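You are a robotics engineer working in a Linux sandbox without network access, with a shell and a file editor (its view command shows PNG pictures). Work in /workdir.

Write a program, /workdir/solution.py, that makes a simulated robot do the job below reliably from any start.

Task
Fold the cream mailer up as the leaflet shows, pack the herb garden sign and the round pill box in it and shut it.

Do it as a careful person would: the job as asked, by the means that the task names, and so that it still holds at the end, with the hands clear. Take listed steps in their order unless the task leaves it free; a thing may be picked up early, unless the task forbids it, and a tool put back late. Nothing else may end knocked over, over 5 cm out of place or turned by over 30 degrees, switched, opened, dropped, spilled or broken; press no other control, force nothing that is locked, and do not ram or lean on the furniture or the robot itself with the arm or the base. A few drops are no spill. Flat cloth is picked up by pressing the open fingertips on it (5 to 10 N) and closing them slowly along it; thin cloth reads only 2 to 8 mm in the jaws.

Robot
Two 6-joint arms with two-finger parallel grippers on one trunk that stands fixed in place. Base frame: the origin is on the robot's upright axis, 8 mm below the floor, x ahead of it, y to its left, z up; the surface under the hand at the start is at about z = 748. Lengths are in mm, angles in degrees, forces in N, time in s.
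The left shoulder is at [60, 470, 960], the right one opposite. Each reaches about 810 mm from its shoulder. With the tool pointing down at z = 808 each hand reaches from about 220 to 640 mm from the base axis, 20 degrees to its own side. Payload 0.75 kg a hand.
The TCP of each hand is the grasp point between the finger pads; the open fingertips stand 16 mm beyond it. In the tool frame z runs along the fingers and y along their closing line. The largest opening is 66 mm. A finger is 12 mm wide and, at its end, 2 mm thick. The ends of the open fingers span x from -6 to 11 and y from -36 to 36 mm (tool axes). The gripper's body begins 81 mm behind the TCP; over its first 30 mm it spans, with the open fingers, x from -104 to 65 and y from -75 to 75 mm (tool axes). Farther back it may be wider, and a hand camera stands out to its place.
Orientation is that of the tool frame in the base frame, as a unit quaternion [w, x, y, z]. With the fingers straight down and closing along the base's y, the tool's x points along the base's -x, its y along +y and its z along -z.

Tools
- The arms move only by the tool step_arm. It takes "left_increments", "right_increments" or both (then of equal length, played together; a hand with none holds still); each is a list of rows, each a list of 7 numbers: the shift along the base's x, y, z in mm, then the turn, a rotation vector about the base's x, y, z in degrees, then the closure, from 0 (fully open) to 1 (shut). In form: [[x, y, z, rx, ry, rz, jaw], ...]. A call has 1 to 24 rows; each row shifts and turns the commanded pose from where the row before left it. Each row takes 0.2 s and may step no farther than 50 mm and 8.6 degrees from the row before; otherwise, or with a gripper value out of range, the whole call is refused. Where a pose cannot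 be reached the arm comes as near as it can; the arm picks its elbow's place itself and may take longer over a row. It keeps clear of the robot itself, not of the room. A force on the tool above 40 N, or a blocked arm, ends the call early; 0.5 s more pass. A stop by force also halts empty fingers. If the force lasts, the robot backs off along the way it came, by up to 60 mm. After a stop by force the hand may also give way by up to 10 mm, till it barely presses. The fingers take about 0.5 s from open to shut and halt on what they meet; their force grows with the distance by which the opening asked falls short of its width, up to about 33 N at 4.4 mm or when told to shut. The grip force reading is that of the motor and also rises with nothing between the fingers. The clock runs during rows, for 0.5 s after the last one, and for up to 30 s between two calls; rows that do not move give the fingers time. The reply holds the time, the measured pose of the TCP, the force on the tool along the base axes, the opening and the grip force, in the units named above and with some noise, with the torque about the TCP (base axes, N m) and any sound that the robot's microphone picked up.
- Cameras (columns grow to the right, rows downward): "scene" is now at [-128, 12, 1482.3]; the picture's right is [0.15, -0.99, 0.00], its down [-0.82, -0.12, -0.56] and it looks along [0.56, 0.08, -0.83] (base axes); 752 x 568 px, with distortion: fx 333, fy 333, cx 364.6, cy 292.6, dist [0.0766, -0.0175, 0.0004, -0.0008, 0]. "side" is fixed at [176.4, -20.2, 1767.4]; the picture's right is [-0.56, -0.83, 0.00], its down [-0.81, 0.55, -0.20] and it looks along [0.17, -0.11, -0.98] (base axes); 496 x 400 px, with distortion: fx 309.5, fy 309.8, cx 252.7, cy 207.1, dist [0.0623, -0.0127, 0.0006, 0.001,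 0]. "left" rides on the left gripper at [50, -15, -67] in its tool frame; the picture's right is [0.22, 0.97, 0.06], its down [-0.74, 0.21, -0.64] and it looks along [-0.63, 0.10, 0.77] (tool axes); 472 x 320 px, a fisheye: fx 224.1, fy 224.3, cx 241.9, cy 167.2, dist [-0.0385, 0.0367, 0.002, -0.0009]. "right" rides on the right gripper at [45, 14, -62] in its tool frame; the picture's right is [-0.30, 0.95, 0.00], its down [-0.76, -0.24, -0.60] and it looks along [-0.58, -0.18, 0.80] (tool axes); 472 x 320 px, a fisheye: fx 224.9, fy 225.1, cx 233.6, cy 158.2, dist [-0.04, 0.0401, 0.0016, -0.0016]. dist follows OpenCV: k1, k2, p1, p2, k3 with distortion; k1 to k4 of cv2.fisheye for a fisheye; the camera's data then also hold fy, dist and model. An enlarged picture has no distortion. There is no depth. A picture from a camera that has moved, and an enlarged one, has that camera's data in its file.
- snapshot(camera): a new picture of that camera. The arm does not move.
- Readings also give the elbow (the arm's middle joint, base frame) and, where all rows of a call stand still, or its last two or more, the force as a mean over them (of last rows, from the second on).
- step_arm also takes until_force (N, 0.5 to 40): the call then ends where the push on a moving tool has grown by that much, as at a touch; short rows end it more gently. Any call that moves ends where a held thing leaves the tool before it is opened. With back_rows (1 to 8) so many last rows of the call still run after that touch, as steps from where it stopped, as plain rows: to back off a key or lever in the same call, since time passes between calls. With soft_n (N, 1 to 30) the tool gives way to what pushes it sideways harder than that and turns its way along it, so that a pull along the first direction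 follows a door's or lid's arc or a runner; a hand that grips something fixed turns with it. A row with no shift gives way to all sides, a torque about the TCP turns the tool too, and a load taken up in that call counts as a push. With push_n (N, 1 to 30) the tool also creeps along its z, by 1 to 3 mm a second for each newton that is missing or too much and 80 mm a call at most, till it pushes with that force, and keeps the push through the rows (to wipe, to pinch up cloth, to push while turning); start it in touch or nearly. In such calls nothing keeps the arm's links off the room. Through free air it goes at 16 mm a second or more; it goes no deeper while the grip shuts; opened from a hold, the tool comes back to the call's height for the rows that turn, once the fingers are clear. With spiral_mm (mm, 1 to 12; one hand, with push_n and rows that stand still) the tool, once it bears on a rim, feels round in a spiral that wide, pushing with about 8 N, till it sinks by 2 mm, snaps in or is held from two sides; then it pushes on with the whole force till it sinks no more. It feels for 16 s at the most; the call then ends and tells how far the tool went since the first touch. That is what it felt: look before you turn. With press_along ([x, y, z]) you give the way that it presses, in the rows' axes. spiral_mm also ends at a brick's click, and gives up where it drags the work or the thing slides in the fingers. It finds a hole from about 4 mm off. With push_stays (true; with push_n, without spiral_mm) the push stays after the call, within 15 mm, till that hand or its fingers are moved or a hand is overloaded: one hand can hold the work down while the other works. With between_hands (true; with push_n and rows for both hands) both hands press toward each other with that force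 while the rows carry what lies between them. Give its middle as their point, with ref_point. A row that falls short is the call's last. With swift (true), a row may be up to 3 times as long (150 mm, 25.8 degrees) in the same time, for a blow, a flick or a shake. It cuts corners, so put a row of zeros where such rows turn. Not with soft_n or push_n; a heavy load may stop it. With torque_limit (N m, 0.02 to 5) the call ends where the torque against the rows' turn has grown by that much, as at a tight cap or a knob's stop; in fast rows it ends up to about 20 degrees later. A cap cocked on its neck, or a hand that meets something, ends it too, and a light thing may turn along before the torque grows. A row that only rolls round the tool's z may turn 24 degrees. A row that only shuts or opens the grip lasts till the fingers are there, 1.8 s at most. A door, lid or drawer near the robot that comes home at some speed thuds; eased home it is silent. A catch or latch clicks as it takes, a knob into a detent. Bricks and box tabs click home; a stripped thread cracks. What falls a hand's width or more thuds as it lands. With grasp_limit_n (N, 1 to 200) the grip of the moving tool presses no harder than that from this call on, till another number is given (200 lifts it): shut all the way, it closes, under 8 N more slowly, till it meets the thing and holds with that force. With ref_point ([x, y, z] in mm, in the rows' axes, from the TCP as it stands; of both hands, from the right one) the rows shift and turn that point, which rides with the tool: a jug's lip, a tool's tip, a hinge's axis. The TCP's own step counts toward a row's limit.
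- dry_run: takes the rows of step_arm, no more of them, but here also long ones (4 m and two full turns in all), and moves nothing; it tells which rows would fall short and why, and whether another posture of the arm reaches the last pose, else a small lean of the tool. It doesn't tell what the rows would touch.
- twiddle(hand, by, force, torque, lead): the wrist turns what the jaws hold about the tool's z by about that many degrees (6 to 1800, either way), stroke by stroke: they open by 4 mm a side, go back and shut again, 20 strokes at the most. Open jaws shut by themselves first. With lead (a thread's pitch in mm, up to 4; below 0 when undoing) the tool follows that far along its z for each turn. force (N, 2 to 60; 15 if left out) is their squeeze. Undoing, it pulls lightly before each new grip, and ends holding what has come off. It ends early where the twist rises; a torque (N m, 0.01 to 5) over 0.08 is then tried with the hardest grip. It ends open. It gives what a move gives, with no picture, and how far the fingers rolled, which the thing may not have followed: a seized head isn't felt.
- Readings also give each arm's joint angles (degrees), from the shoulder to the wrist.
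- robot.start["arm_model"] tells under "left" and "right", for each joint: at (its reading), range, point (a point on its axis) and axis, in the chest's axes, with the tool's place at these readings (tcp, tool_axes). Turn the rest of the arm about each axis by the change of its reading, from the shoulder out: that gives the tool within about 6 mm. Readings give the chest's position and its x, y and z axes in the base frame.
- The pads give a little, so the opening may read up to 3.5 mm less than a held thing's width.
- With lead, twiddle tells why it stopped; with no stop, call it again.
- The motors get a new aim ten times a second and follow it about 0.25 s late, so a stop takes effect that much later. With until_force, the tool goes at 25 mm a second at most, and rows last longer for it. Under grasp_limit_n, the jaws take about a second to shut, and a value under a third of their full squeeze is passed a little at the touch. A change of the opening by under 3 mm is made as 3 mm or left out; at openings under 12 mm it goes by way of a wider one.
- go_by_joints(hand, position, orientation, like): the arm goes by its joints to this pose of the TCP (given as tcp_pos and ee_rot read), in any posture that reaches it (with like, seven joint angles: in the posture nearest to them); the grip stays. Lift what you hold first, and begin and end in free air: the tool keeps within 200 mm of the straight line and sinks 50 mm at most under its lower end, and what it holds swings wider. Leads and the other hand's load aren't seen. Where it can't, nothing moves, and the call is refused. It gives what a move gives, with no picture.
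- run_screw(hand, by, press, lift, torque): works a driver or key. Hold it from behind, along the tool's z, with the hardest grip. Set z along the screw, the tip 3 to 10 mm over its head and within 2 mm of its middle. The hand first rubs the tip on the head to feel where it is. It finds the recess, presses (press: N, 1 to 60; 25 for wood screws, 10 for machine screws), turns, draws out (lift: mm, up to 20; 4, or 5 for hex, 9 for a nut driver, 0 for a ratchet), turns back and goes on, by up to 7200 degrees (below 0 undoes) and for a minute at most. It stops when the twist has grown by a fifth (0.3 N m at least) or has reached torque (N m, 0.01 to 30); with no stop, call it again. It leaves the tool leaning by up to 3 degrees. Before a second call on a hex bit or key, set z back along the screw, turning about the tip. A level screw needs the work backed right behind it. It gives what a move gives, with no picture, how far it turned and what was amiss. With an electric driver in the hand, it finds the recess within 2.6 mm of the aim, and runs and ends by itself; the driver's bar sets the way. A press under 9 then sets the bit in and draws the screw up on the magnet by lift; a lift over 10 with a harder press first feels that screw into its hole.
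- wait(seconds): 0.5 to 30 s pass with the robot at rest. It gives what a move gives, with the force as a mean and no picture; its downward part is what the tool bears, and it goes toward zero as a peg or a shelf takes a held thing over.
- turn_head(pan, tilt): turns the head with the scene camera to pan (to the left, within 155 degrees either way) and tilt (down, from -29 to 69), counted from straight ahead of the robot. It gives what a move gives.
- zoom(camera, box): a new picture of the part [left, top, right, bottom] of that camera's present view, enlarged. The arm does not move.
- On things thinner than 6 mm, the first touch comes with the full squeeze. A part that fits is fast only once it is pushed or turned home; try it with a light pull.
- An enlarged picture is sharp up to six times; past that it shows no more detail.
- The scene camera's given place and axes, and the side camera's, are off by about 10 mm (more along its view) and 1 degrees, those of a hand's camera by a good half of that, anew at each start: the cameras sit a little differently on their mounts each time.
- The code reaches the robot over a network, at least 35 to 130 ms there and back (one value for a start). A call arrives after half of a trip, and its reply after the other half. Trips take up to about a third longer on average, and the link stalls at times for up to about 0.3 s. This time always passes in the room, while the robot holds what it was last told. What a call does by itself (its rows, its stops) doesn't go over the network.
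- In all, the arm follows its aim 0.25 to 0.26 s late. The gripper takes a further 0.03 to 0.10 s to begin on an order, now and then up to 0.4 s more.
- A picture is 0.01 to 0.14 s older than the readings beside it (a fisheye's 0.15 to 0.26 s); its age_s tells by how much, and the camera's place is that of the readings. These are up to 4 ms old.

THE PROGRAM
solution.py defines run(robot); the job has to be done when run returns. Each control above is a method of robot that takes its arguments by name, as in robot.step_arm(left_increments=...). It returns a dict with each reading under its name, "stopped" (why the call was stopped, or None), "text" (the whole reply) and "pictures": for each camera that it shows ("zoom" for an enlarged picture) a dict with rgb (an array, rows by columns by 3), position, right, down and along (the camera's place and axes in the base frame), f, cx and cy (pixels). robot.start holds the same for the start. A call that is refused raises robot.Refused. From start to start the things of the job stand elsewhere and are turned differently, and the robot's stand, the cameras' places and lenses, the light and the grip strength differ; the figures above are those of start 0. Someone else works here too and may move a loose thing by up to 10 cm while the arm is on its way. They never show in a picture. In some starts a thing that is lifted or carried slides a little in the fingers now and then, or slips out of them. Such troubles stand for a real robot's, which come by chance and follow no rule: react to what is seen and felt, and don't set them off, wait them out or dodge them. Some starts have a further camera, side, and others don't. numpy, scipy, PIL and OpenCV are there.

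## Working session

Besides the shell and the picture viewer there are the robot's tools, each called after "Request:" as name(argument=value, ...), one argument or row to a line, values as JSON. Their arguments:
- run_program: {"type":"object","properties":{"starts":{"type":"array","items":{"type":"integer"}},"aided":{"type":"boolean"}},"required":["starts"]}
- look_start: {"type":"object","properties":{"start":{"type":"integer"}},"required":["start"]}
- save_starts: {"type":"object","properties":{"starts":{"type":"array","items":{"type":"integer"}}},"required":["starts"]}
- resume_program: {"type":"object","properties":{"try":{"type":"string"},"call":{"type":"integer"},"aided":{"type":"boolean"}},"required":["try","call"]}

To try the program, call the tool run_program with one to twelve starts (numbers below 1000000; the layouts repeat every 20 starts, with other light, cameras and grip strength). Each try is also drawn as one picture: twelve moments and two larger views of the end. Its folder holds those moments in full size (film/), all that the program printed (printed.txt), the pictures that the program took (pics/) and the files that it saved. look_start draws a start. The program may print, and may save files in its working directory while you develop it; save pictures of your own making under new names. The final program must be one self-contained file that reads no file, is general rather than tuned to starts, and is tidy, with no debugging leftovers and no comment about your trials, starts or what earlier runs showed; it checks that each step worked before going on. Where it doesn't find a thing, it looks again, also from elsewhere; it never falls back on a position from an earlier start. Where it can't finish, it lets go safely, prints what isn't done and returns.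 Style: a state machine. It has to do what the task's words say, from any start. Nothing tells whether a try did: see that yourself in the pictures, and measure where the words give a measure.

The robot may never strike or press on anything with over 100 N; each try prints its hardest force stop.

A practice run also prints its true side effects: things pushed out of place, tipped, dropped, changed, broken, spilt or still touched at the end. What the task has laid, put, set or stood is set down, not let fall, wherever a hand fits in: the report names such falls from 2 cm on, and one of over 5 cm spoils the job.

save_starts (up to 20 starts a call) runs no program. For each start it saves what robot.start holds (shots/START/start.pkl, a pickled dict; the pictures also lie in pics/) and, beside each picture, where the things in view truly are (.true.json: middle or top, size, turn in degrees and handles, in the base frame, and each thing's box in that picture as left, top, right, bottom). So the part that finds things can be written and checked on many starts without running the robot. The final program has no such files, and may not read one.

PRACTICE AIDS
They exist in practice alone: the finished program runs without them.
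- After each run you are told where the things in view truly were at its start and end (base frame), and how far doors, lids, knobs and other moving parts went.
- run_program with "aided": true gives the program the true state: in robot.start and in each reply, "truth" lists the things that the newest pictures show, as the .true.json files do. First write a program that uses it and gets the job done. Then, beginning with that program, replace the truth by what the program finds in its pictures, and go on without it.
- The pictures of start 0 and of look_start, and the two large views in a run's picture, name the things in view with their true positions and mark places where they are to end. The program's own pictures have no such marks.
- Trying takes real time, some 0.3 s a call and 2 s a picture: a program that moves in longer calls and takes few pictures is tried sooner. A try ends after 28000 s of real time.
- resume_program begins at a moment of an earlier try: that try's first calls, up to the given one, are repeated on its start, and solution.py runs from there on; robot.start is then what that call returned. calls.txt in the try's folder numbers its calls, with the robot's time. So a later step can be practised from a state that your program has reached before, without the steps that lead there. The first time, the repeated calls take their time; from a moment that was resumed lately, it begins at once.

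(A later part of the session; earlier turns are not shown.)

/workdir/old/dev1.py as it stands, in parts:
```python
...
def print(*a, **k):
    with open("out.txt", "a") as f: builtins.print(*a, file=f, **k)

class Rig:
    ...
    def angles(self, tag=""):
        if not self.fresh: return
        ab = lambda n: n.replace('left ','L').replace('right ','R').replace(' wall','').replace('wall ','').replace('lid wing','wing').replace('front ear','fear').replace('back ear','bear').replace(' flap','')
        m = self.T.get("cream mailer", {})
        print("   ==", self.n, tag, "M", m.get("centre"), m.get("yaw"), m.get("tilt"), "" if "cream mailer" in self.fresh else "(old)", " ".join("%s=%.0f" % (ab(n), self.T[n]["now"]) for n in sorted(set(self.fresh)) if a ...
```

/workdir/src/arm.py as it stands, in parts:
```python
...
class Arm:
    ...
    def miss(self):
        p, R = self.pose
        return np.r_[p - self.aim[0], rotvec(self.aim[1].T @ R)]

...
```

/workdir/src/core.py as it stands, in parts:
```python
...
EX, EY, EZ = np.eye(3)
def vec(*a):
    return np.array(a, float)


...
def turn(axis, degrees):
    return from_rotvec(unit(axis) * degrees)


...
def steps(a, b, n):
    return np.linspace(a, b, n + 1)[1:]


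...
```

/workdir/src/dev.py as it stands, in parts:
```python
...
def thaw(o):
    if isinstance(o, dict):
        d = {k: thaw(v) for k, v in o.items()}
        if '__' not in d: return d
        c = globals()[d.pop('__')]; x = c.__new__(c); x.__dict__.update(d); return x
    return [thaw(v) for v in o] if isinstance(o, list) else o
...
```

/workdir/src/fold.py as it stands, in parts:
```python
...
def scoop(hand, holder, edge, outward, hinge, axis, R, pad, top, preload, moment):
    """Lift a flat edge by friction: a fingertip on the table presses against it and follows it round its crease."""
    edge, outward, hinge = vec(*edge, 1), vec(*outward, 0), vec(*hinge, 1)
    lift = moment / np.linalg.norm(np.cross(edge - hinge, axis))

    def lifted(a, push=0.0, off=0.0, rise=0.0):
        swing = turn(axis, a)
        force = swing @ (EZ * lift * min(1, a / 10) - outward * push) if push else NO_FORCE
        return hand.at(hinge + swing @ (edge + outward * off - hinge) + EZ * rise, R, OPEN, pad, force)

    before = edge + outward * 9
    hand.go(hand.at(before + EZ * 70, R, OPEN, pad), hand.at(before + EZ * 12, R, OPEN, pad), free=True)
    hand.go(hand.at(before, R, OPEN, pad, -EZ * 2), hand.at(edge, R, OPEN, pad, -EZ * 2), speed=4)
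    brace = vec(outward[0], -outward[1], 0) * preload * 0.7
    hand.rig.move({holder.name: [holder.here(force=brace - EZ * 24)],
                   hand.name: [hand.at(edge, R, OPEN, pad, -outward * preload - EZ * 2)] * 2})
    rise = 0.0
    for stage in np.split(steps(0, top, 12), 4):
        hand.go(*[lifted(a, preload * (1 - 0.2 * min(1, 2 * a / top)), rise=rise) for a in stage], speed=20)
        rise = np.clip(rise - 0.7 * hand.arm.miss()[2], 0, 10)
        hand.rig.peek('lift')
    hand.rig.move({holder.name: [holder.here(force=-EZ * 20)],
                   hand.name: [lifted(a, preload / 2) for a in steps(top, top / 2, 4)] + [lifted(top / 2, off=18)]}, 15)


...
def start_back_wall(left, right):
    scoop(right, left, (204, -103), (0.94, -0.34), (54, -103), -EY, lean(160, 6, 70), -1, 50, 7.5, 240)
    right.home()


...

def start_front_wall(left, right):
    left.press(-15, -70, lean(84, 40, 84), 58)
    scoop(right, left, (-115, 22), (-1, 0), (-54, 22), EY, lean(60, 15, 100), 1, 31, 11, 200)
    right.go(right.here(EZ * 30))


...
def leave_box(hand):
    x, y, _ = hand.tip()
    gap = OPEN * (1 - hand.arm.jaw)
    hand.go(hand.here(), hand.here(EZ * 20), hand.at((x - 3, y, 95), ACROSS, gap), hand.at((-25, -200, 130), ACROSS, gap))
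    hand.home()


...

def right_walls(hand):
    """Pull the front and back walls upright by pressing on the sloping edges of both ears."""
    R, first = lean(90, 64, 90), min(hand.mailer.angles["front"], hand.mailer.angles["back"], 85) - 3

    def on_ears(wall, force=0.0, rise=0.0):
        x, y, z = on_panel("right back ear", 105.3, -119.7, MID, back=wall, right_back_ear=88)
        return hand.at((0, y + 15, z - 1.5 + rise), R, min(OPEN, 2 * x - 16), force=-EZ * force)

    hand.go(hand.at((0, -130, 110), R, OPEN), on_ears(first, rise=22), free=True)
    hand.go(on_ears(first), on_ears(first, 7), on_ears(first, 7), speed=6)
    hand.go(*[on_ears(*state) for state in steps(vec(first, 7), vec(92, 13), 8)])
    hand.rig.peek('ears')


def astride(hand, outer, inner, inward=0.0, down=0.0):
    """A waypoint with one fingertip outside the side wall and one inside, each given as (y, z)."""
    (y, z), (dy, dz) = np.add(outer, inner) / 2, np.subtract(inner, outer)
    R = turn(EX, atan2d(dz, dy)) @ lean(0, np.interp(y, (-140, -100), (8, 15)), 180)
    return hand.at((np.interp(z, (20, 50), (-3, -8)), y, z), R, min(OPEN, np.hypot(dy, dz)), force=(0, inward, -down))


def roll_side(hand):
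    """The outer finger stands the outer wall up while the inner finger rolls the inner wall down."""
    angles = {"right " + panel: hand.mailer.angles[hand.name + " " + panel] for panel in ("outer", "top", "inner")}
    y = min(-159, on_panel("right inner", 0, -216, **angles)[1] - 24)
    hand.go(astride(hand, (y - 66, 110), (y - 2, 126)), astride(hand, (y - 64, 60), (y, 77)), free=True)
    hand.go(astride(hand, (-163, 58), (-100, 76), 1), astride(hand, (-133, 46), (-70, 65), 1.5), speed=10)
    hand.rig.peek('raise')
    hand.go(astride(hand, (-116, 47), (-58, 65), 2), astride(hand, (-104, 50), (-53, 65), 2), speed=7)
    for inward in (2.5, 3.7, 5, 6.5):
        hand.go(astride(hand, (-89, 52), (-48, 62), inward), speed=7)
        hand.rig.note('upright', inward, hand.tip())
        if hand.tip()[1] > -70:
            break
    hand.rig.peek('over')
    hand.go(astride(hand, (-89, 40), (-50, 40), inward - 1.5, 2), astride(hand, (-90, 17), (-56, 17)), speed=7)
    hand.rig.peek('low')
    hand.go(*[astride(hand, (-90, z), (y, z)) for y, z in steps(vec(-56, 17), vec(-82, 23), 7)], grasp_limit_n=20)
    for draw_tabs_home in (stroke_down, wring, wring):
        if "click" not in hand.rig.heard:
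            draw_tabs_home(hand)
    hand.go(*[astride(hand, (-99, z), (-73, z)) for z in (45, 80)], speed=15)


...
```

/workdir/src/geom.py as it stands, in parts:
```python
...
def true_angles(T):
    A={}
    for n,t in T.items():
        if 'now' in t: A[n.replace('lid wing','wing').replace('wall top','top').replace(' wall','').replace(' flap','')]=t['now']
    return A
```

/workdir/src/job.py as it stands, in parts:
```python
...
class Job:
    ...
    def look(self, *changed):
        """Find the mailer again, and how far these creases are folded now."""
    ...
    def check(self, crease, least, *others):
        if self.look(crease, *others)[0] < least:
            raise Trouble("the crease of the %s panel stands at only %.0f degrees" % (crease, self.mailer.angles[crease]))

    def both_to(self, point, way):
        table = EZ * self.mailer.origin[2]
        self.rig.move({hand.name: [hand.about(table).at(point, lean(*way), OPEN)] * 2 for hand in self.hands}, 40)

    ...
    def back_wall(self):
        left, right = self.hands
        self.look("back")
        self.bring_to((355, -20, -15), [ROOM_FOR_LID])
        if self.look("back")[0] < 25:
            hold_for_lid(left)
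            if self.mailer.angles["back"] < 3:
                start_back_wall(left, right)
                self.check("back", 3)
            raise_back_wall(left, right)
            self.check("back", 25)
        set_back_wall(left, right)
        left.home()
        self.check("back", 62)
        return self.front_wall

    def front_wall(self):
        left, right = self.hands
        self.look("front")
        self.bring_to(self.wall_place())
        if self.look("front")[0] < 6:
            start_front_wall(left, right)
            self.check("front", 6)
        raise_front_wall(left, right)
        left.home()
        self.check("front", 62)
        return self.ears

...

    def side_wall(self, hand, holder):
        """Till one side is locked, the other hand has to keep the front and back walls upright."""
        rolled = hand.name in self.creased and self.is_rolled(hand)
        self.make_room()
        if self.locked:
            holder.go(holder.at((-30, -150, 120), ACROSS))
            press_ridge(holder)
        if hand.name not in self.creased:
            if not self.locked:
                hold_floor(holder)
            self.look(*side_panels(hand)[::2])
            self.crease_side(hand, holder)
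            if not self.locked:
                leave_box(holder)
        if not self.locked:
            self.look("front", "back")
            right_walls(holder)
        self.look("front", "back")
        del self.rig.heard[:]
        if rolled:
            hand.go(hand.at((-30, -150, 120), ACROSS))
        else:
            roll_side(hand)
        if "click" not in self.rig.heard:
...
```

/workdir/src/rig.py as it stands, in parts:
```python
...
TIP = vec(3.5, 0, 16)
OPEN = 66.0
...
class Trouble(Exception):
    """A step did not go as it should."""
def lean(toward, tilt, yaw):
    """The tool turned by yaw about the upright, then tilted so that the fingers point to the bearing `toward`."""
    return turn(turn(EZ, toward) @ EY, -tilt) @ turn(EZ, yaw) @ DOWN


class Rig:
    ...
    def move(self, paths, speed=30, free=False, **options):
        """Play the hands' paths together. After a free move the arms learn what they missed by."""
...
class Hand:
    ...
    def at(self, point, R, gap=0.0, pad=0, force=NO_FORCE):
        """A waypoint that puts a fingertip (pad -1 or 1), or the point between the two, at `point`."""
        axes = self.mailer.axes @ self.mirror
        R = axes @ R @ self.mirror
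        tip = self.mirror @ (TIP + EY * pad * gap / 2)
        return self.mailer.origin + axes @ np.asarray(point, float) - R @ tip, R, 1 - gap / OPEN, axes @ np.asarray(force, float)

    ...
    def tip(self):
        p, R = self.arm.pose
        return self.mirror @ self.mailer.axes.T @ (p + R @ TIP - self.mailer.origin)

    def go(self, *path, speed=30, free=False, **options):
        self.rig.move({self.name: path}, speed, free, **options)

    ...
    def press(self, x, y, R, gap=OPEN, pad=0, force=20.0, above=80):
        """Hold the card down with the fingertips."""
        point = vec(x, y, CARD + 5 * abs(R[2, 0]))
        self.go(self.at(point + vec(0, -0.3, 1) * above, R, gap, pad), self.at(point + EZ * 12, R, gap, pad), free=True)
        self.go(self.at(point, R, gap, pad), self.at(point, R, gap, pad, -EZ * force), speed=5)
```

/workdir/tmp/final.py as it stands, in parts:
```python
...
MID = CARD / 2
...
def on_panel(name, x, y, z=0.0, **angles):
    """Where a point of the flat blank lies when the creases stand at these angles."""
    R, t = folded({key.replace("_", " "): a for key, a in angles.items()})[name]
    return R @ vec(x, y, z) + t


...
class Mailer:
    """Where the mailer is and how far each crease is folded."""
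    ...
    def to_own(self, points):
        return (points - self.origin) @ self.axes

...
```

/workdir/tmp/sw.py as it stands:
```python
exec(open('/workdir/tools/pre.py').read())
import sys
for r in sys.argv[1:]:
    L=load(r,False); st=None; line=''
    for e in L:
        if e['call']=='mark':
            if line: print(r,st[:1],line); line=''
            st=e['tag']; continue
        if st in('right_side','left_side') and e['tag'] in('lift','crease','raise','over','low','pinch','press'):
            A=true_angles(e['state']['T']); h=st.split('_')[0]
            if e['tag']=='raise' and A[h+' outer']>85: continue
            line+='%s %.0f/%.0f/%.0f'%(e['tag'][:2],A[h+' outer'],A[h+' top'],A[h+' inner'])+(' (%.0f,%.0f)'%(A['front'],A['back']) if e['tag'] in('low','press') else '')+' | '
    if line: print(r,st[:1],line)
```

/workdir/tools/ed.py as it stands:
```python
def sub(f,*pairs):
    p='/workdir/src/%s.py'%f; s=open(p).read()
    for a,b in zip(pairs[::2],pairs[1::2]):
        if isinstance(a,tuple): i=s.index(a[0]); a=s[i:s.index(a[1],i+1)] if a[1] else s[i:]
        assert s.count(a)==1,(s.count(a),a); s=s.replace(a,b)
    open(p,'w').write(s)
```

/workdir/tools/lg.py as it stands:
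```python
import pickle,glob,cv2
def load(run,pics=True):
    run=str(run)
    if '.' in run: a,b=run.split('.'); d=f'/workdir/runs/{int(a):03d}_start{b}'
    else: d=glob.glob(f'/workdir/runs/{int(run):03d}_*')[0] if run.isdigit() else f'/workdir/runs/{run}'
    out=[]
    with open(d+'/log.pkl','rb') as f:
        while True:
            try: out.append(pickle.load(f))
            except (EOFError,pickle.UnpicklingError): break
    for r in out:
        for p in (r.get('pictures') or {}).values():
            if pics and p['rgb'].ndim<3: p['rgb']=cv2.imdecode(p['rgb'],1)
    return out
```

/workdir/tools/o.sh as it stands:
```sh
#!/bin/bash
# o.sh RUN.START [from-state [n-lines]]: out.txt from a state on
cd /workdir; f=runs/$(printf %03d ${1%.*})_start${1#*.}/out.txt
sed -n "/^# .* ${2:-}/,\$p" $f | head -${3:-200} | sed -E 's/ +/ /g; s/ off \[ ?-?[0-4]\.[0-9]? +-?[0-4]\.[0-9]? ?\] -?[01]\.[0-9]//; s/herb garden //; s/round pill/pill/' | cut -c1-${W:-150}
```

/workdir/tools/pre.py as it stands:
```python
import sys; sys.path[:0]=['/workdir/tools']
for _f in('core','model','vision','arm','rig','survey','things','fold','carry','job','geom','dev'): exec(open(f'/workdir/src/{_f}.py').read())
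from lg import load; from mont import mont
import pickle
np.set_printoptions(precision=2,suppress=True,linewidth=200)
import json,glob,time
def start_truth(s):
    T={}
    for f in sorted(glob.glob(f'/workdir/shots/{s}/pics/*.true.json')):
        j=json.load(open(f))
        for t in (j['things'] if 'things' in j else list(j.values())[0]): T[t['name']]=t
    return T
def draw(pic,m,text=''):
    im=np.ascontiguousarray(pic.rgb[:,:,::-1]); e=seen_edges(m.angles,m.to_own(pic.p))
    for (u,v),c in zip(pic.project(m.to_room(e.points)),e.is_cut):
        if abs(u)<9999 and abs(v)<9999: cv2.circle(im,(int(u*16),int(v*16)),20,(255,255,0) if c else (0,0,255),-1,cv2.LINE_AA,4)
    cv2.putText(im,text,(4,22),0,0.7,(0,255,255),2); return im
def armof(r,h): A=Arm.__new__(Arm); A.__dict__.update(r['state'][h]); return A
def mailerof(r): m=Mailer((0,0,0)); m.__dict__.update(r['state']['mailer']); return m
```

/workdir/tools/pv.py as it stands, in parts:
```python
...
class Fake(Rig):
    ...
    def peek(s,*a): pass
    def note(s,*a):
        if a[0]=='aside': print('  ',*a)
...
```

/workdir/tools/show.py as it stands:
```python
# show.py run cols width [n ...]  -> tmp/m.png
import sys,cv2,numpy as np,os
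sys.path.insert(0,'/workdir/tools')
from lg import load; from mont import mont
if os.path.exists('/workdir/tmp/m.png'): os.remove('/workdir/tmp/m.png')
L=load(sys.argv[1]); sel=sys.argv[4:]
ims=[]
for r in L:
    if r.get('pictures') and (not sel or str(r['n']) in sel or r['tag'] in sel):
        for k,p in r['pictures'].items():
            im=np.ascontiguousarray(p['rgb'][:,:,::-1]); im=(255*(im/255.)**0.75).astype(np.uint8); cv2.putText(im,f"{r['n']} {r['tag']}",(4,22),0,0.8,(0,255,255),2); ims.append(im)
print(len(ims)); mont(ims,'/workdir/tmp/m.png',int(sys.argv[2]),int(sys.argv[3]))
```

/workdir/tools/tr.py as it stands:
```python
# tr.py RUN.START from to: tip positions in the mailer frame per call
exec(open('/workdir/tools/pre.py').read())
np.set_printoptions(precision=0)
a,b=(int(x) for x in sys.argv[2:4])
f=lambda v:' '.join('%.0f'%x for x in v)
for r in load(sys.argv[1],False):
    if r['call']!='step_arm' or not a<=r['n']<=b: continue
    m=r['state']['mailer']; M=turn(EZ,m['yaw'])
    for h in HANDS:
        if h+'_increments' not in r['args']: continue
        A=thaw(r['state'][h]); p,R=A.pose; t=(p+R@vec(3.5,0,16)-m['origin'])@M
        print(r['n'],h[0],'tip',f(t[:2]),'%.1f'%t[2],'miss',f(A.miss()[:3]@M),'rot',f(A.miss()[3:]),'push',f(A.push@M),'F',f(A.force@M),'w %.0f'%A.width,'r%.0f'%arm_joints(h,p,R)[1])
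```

```bash
cd /workdir; for s in 12 13 14 16 17; do echo "== $s"; sed '/ ears$/,$d' runs/073_start$s/out.txt | grep -E "lift|TROUBLE|look.* (back|front)=[0-9]+ *$|r miss \[ ?[2-9][0-9]" | sed -E 's/ +/ /g; s/off \[[^]]*\] -?[0-9.]+ //; s/look [0-9]+ [0-9.]+ \[[^]]*\] -?[0-9]+/L/; s/== [0-9]+ lift//; s/TROUBLE.*/T/; s/[0-9]+ r miss.*/SLIP/' | tr '\n' '|' ; echo; done; python3 tmp/sw.py 73.12 73.13 73.14 73.16 73.17
```

```text
== 12
 L back=1| L back=1|  Rwing=5 back=7 lid=6|  Rwing=6 back=17 lid=13|  Rwing=0 back=2 lid=0|  | L back=4| L back=3|T| L back=3| L back=3| L back=3|T| L back=3| L back=3|  Rwing=5 back=10 lid=5|  Rwing=8 back=18 lid=11|  back=31|  back=44| L back=16| L back=78| L front=2| L front=2|  back=72 front=2|  front=12|  front=25|  front=37| L front=72|
== 13
 L back=0| L back=0|  Rwing=5 lid=6 back=8|  Rwing=0 lid=-1 back=1|  |  | L back=1|T| L back=1| L back=1|  Rwing=6 lid=6 back=8|  Rwing=0 lid=-1 back=0|  |  | L back=1|T| L back=1| L back=1|  Rwing=6 lid=6 back=8|  Rwing=8 lid=12 back=17|  back=29|  back=44| L back=15| L back=79| L front=4| L front=3|  lid=5 back=74 front=4|  front=14|  front=25| SLIP|  front=6| L front=5|T| L front=5| L front=5|  front=10|  front=21|  front=31|  front=46| L front=20| L front=74|
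== 14
  back=7 lid=7 Rwing=5|  back=15 lid=14 Rwing=7|  back=4 lid=-1 Rwing=0|  | L back=4| L back=77| L front=4| L front=4|  front=4 back=72|  front=13| SLIP|  front=0| SLIP|  |T| L front=4| L front=3|  front=3|  front=14|  front=28| SLIP|  front=8| L front=72|
== 16
 L back=1| L back=0|  Rwing=5 lid=6 back=8|  Rwing=8 lid=12 back=16|  back=30|  back=42| L back=15| L back=78| L front=3| L front=3|  back=72|  front=12|  front=24|  front=35| L front=13| L front=74|
== 17
 L back=0| L back=0|  back=7 Rwing=5 lid=6|  back=17 lid=12|  back=4 Rwing=0 lid=-1|  | L back=5| SLIP| L back=78| L front=2| L front=2|  front=4 back=72 lid=3|  front=14| SLIP|  front=8| SLIP|  |T| L front=6| L front=6|  front=14|  front=22|  front=32|  front=39| L front=15| L front=72|
73.12 r li -0/11/47 | cr 2/100/7 | ra 68/80/28 | ov 90/72/27 | lo 90/87/67 (91,83) | pi 90/70/110 | pr 90/80/100 (90,83) | 
73.12 l li 12/28/23 | cr 5/100/3 | ra 73/87/14 | ov 90/80/14 | lo 90/99/52 (90,88) | pi 90/72/108 | pr 90/80/100 (90,88) | 
73.13 r li 5/11/56 | cr 4/92/14 | ra 68/73/35 | ov 90/65/32 | lo 90/97/56 (88,86) | pi 90/72/108 | pr 90/80/100 (88,86) | 
73.13 l li 14/22/29 | cr 4/95/8 | ra 74/83/20 | ov 90/75/20 | lo 90/99/53 (88,88) | pi 90/72/108 | pr 90/80/100 (88,88) | 
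73.14 r li 13/22/30 | cr 4/94/10 | ra 79/82/18 | ov 91/76/21 | lo 90/74/82 (84,81) | pi 90/69/111 | pr 90/71/109 (85,81) | 
73.14 r ra 51/48/66 | ov 88/-25/113 | lo 89/36/118 (88,87) | pi 90/58/121 | pr 90/61/119 (88,87) | 
73.14 r ra 64/30/83 | ov 85/-31/121 | lo 89/25/126 (89,86) | pi 90/58/122 | pr 90/61/119 (89,86) | 
73.14 r ra 62/30/86 | ov 83/-29/113 | lo 83/-3/127 (88,88) | pi 83/-2/127 | pr 82/7/119 (88,89) | 
73.16 r li -0/5/61 | cr 4/101/5 | ra 67/76/32 | ov 90/68/31 | lo 89/94/58 (90,85) | pi 90/70/110 | pr 90/75/105 (90,85) | 
73.16 l li 1/17/48 | cr 4/100/5 | ra 69/81/28 | ov 90/71/28 | lo 90/99/53 (89,88) | pi 90/72/108 | pr 90/76/105 (89,88) | 
73.17 r li -0/3/56 | cr 4/95/11 | ra 69/74/36 | ov 90/65/34 | lo 90/85/68 (83,88) | pi 90/70/110 | pr 90/80/101 (83,88) | 
73.17 l li 4/16/47 | cr 5/92/12 | ra 76/74/29 | ov 90/69/29 | lo 89/98/55 (88,88) | pi 90/73/107 | pr 90/80/100 (88,88) | 
```

```bash
cd /workdir && tools/o.sh 73.14 right_side 48
```

```text
# 263 t=373 right_side
 look 267 0.67 [403.4 -23.3] -0 off [ 6.6 -4.7] 0.1 
 look 270 0.51 [403.6 -23.4] -0 off [ 6.4 -4.6] 0.1 Router=-0 Rinner=2/0
 == 275 lift off [ 6.4 -4.6] 0.1 Rinner=30 Rtop=22 Router=13
 look 277 0.49 [403.9 -23.3] 0 off [ 6. -4.7] -0.1 Router=-0 Rinner=21/12
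 279 r miss [ 5.9 -7.4 2.7] F [ -6.3 -11. 9.7] w 0.0
 == 280 under off [ 8. -3.7] 0.9 Rtop=9 Router=50
 == 282 raise off [ 8.1 -2.7] 0.9 Router=95 Rfear=101 Rbear=101
 look 284 0.50 [406.5 -21.9] 1 off [ 5.4 -4.2] -0.4 Router=43 Rinner=26/12
 == 288 clamp off [ 6.4 -5.2] -0.4 Rinner=6 Rtop=4 Router=71
 == 290 crease off [ 6.4 -5.2] -0.4 Rinner=10 Rtop=94 Router=4
 look 293 0.43 [406.6 -22. ] 1 off [ 6.3 -5.2] -0.3 Router=34/32 Rtop=30/48 Rinner=25/8
 look 296 0.64 [406.6 -22.3] 1 off [ 6.3 -4.9] -0.3 front=66 back=68/65 Rtop=30/48 Rinner=25/8
 == 300 ears off [ 6.3 -4.9] -0.3 front=84 back=81
 look 301 0.62 [406.7 -22.2] 1 off [ 6.1 -4.9] -0.3 front=84 back=82/81 Rtop=30/48 Rinner=25/8
 == 304 raise off [ 6.1 -4.9] -0.3 Rinner=18 Rtop=82 Router=79 Rfear=88 Rbear=87
 . 306 upright 2.5 [ -8.1 -68.8 57. ]
 == 307 over off [ 6.1 -4.9] -0.3 Rinner=21 Rtop=76 Router=91 Rfear=95 Rbear=97
 == 309 low off [ 6.1 -4.9] -0.3 Rinner=82 Rtop=74 Rfear=90 Rbear=93
 == 312 pinch off [ 6.1 -4.9] -0.3 TILT 2 Louter=2 Rinner=111 Rtop=69 Lbear=86 Lfear=86 Rbear=90
 . 313 stroke 12 13.85 17.6 8.2
 . 314 stroke 17 13.74 22.7 8.2
 . 315 stroke 22 13.64 21.1 8.2
 . 316 stroke 27 13.54 25.3 8.2
 == 317 press off [ 6.1 -4.9] -0.3 Rinner=109 Rtop=71 Lbear=83 Lfear=83
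 == 320 up off [ 6.1 -4.9] -0.3 Rinner=100 Rtop=66 Router=89
 . 322 wring 8 [ -7.2 -85.8 42.7] [-2.8 -3.6 11.6] 9.2
 == 323 wring off [ 5.1 -4.9] -0.3 Rinner=111 Rtop=69
 . 324 wring 14 [ -7.6 -86.3 42. ] [-3.4 -3.4 12.5] 10.9
 == 325 wring off [ 5.1 -4.9] -0.3 
 . 326 wring 20 [ -7.8 -87.4 41.1] [-3.5 -5.6 12.6] 13.3
 == 327 wring off [ 5.1 -4.9] -0.3 
 == 330 up off [ 6.2 -3.9] -0.3 Rinner=99
 . 332 wring 8 [ -5.7 -85.4 43.7] [-1.9 -3.4 12.7] 9.2
 == 333 wring off [ 6.1 -4.9] -0.3 Rinner=110
 . 334 wring 14 [ -6.1 -86. 43.1] [-1.8 -3.4 13.9] 10.7
 == 335 wring off [ 6.1 -4.9] -0.3 Rtop=71
 . 336 wring 20 [ -6.3 -86.9 42.3] [-3.6 -3.9 11.4] 12.9
 == 337 wring off [ 6.1 -4.9] -0.3 
 == 342 ridge off [ 6.1 -4.9] -0.3 Rinner=69 Rtop=49 Router=54 Rfear=84 Rbear=93
 . 342 []
 look 347 0.60 [407.4 -22. ] 1 off [ 5.5 -5.1] -0.3 Router=49 Rtop=116/48 Rinner=-0/66
TROUBLE the right side wall's tabs have not clicked home
 == 348 trouble off [ 5.5 -5.1] -0.3 front=73 back=75
# 358 t=499 right_side
 look 359 0.60 [407.2 -22. ] 1 off [ 5.7 -5.1] -0.3 Router=49 Rtop=117/48 Rinner=0/66
 look 363 0.60 [407.3 -22. ] 1 off [ 5.6 -5.1] -0.3 Rtop=117/48 Rinner=0/66
 look 364 0.68 [407.4 -22. ] 1 off [ 5.5 -5.2] -0.4 front=72 back=78 Rtop=117/48 Rinner=0/66
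```

```bash
cd /workdir && cat > tmp/ea.py <<'EOF'
exec(open('/workdir/tools/pre.py').read())
import sys
np.set_printoptions(precision=0)
for r in sys.argv[1:]:
    L=load(r,False)
    for i,e in enumerate(L):
        if e['tag']=='ears' and e['call']=='zoom':
            a=thaw(e['state']['left']); m=Mailer((0,0,0)); m.__dict__.update(e['state']['mailer']); A=true_angles(e['state']['T'])
            p,R=a.pose; B=L[i+2]['state']['mailer']['angles']
            print(r,e['n'],m.to_own(p+R@TIP),a.miss()[:3],a.force,'f %.0f/%.0f b %.0f/%.0f ears %.0f %.0f'%(B['front'],A['front'],B['back'],A['back'],A['left front ear'],A['left back ear'])); break
EOF
python3 tmp/ea.py 73.12 73.13 73.14 73.16 73.17 72.4 67.0 67.1 67.5 67.6 67.10 59.8 59.19; python3 tools/tr.py 73.13 100 125 | head -0; grep -n "lift" runs/073_start13/out.txt | head -4; python3 tools/show.py 73.14 2 700 300 309
```

```text
73.12 326 [-2. 67. 53.] [-1. -4.  3.] [-4.  3. 18.] f 90/90 b 83/83 ears 84 90
73.13 380 [-1. 70. 53.] [-1. -1.  3.] [-3.  3. 17.] f 87/88 b 86/86 ears 84 87
73.14 300 [ 0. 71. 52.] [0. 0. 2.] [-5.  4. 18.] f 84/84 b 82/81 ears 83 83
73.16 251 [-1. 68. 53.] [-1. -3.  3.] [-4.  3. 17.] f 89/89 b 85/85 ears 84 92
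73.17 283 [ 1. 69. 53.] [ 1. -2.  3.] [-4.  3. 18.] f 82/83 b 88/88 ears 84 89
72.4 256 [ 0. 70. 51.] [ 0. -1.  1.] [-1.  2. 16.] f 90/90 b 89/89 ears 84 91
67.0 235 [ 1. 69. 53.] [ 1. -2.  3.] [-3.  4. 17.] f 89/89 b 89/89 ears 88 90
67.1 241 [-0. 70. 51.] [-0. -1.  1.] [-2.  4. 18.] f 89/90 b 88/88 ears 85 89
67.5 235 [ 0. 70. 52.] [ 0. -2.  2.] [-3.  4. 18.] f 87/87 b 85/86 ears 83 88
67.6 228 [-0. 70. 52.] [-0. -1.  2.] [-2.  3. 17.] f 91/91 b 90/90 ears 84 86
67.10 255 [-1. 68. 52.] [-1. -3.  2.] [-3.  3. 18.] f 90/91 b 87/86 ears 83 90
59.8 238 [ 0. 70. 52.] [ 0. -1.  2.] [-4.  5. 18.] f 87/87 b 82/82 ears 84 85
59.19 227 [-0. 71. 52.] [-0. -1.  3.] [-3.  5. 17.] f 87/88 b 84/83 ears 84 86
24:   == 92 lift off [-1.7  1.3] 0.1 Rwing=5 lid=6 back=8
26:   == 94 lift off [-1.7  1.3] 0.1 Rwing=0 lid=-1 back=1
28:   == 96 lift off [-1.7  1.3] 0.1 
30:   == 98 lift off [-1.7  1.3] 0.1 
2Exception ignored on flushing sys.stdout:
BrokenPipeError: [Errno 32] Broken pipe
```

View /workdir/tmp/m.png

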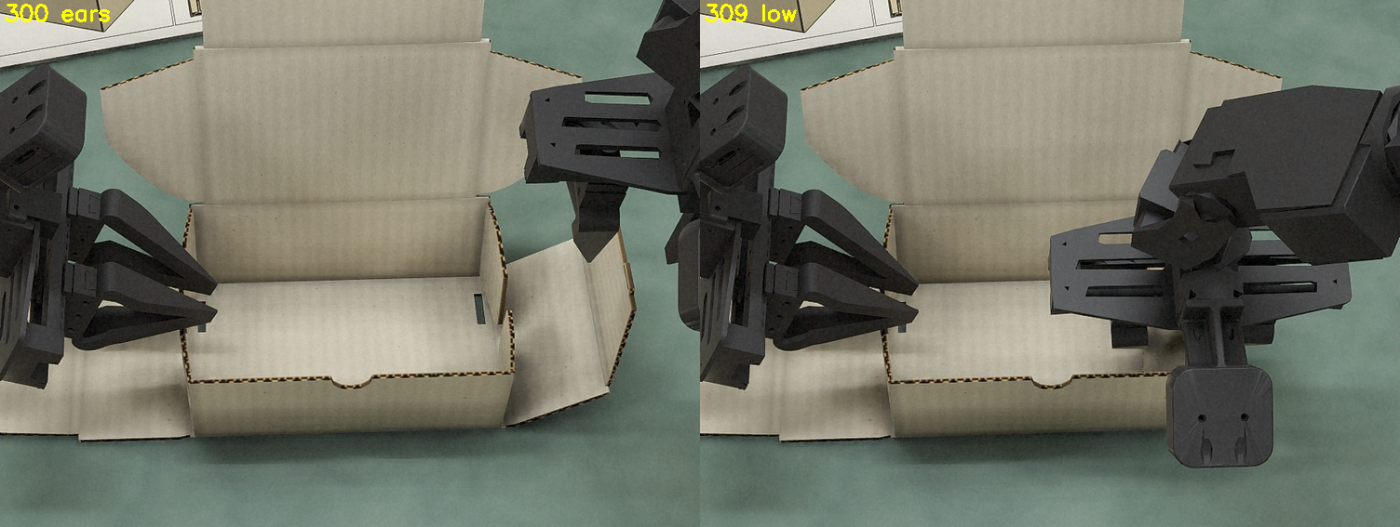

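```bash
cd /workdir && cat > /tmp/e.py <<'EOF'
exec(open('/workdir/tools/ed.py').read())
sub('fold', '''lifted(a, preload * (1 - 0.2 * min(1, 2 * a / top)), rise=rise) for a in stage], speed=20)
        rise = np.clip(rise - 0.7 * hand.arm.miss()[2], 0, 10)
        hand.rig.peek('lift')
''', '''lifted(a, preload, rise=rise) for a in stage], speed=20)
        hand.rig.peek('lift')
        if np.linalg.norm(hand.arm.miss()[:2]) > 20:
            break
        rise = np.clip(rise - 0.6 * hand.arm.miss()[2], 0, 7)
''', '-1, 50, 7.5, 240', '-1, 48, 8, 240', '1, 31, 11, 200', '1, 33, 10.8, 200', 'brace - EZ * 24', 'brace - EZ * 26',
 ('def right_walls', 'def astride'), '''def on_ears(hand, wall, force=0.0, rise=0.0, roll=0.0):
    """A waypoint with a finger on the sloping edge of each ear; `roll` lowers the one on the back ear."""
    x, y, z = on_panel("right back ear", 105.3, -119.7, MID, back=wall, right_back_ear=88)
    return hand.at((0, y + 15, z - 1.5 + rise), turn(EY, roll) @ lean(90, 64, 90), min(OPEN, 2 * x - 16), force=-EZ * force)


def press_ears(hand):
    first = min(hand.mailer.angles["front"], hand.mailer.angles["back"], 85) - 3
    hand.go(hand.at((0, -130, 110), lean(90, 64, 90), OPEN), on_ears(hand, first, rise=22), free=True)
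    hand.go(*[on_ears(hand, first, force) for force in (0, 7, 7)], speed=6)
    hand.go(*[on_ears(hand, *state) for state in steps(vec(first, 7), vec(92, 13), 8)])
    hand.rig.peek('ears')


''',
 ('    hand.go(astride(hand, (-163, 58)', '    for inward in'), '''    over = 11 * (angles["right top"] + angles["right inner"] > 90)
    hand.go(astride(hand, (-163, 58), (-100, 76 + over), 1), astride(hand, (-133, 46), (-70 - over / 2, 65 + over), 1.5), speed=10)
    hand.rig.peek('raise')
    hand.go(astride(hand, (-116, 47), (-58, 65 + over), 2), astride(hand, (-104, 50), (-53, 65 + over / 2), 2), speed=7)
''')
sub('job', '''        if not self.locked:
            self.look("front", "back")
            right_walls(holder)
        self.look("front", "back")
''', '''            self.stand_walls_up(holder)
        self.look("front", "back")
''', '''                leave_box(holder)
            self.stand_walls_up''', '''                leave_box(holder)
        if not self.locked:
            self.stand_walls_up''',
 '''    def side_wall(self''', '''    def stand_walls_up(self, holder):
        """Pull the front and back walls upright by pressing on their ears, as hard as it takes."""
        self.look("front", "back")
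        press_ears(holder)
        roll = 0.0
        for force in (16, 20, 24):
            front, back = self.look("front", "back")
            if min(front, back) > 87:
                break
            roll = np.clip(roll + front - back, -10, 10)
            holder.go(*[on_ears(holder, 92, force, roll=roll)] * 2)
            self.rig.note('ears', force, roll, holder.tip(), holder.arm.force)

    def side_wall(self''',
 '''            self.stand_walls_up(holder)
        self.look("front", "back")
''', '''            self.stand_walls_up(holder)
        if min(self.look("front", "back")) < 82:
            raise Trouble("the front and back walls do not stand upright")
''',
 '''            if self.mailer.angles["back"] < 3:
                start_back_wall(left, right)
                self.check("back", 3)
''', '''            self.repeat(start_back_wall, "back", 6)
''', '''        if self.look("front")[0] < 6:
            start_front_wall(left, right)
            self.check("front", 6)
''', '''        if self.look("front")[0] < 7:
            hold_for_front(left)
            self.repeat(start_front_wall, "front", 7)
''', '''    def both_to(self''', '''    def repeat(self, move, crease, least):
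        """A fingertip may slip off the edge that it lifts, so it gets several goes."""
        for _ in range(3):
            if self.look(crease)[0] >= least:
                return
            move(*self.hands)
        self.check(crease, least)

    def both_to(self''')
sub('fold', '''def start_front_wall(left, right):
    left.press(-15, -70, lean(84, 40, 84), 58)
''', '''def hold_for_front(left):
    left.press(-15, -70, lean(84, 40, 84), 58)


def start_front_wall(left, right):
''')
EOF
python3 /tmp/e.py; tools/o.sh 73.15 back_wall 12; python3 - <<'EOF'
import sys; sys.path.insert(0,'/workdir/tools')
from lg import load
print([(e['n'],e['tag']) for e in load('73.15',False) if 42<e['n']<70 and e['call'] in('zoom','snapshot')])
EOF
python3 tools/show.py 73.15 1 1100 45
```

```text
# 38 t=39 back_wall
 look 39 0.69 [312.9 26.6] -36 back=0
 . 44 sign False 0.69 [ 342.7 -279.4 734.7] 104.85 1.0
 . 47 pill box True 0.87 [311.6 314.6 734.7] 0.0 0.95
 . 54 sign False 0.7 [ 338. -276.1 734.7] 108.07 1.03
 . 61 sign False 0.69 [ 339. -278.7 734.7] 109.33 1.05
TROUBLE the sign is not to be seen
 == 67 trouble 
# 77 t=95 back_wall
 look 78 0.69 [312.9 26.6] -36 back=0
 . 83 sign False 0.7 [ 342.7 -280.1 734.7] 105.5 1.0
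 . 90 sign False 0.7 [ 337.3 -275.9 734.7] 106.58 1.02
[(44, 'from_hand'), (47, 'from_hand'), (50, 'from_hand'), (51, 'from_hand'), (54, 'from_hand'), (57, 'from_hand'), (58, 'from_hand'), (61, 'from_hand'), (64, 'from_hand'), (65, 'from_hand'), (67, 'trouble')]
0Traceback (most recent call last):
  File "/workdir/tools/show.py", line 12, in <module>
    print(len(ims)); mont(ims,'/workdir/tmp/m.png',int(sys.argv[2]),int(sys.argv[3]))
                     ~~~~^^^^^^^^^^^^^^^^^^^^^^^^^^^^^^^^^^^^^^^^^^^^^^^^^^^^^^^^^^^^
  File "/workdir/tools/mont.py", line 9, in mont
    H=max(i.shape[0] for i in ims)
ValueError: max() iterable argument is empty
```

View /workdir/tmp/m.png

```text
The path /workdir/tmp/m.png does not exist. Please provide a valid path.
```

```bash
cd /workdir && python3 tools/show.py 73.15 3 620 41 44 54; grep -h -E "sign (True|False)|box (True|False)" runs/0{59,67,73}_*/out.txt | awk '{z=$0; sub(/.*(True|False) /,"",z); split(z,a," "); print ($3=="herb"?"sign":"pill"), a[1]}' | sort | uniq -c | awk '{printf "%s %s:%s, ", $2,$3,$1}'
```

```text
3
pill 0.75:1, pill 0.76:2, pill 0.77:2, pill 0.8:2, pill 0.81:3, pill 0.83:2, pill 0.84:1, pill 0.85:2, pill 0.86:3, pill 0.87:2, pill 0.88:7, pill 0.89:4, pill 0.9:5, pill 0.91:6, pill 0.92:2, pill 0.93:4, pill 0.94:8, pill 0.95:7, pill 0.96:5, pill 0.97:4, pill 0.98:3, pill 0.99:5, sign 0.29:1, sign 0.66:1, sign 0.69:6, sign 0.7:9, sign 0.71:1, sign 0.72:2, sign 0.73:3, sign 0.75:5, sign 0.76:2, sign 0.77:3, sign 0.78:1, sign 0.79:1, sign 0.8:3, sign 0.81:4, sign 0.82:4, sign 0.83:5, sign 0.84:1, sign 0.85:1, sign 0.86:7, sign 0.87:6, sign 0.88:3, sign 0.89:5, sign 0.9:4, sign 0.91:3, sign 0.92:3, sign 0.93:4, sign 0.94:4, sign 0.95:7, sign 0.96:2, sign 0.97:3, 
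```

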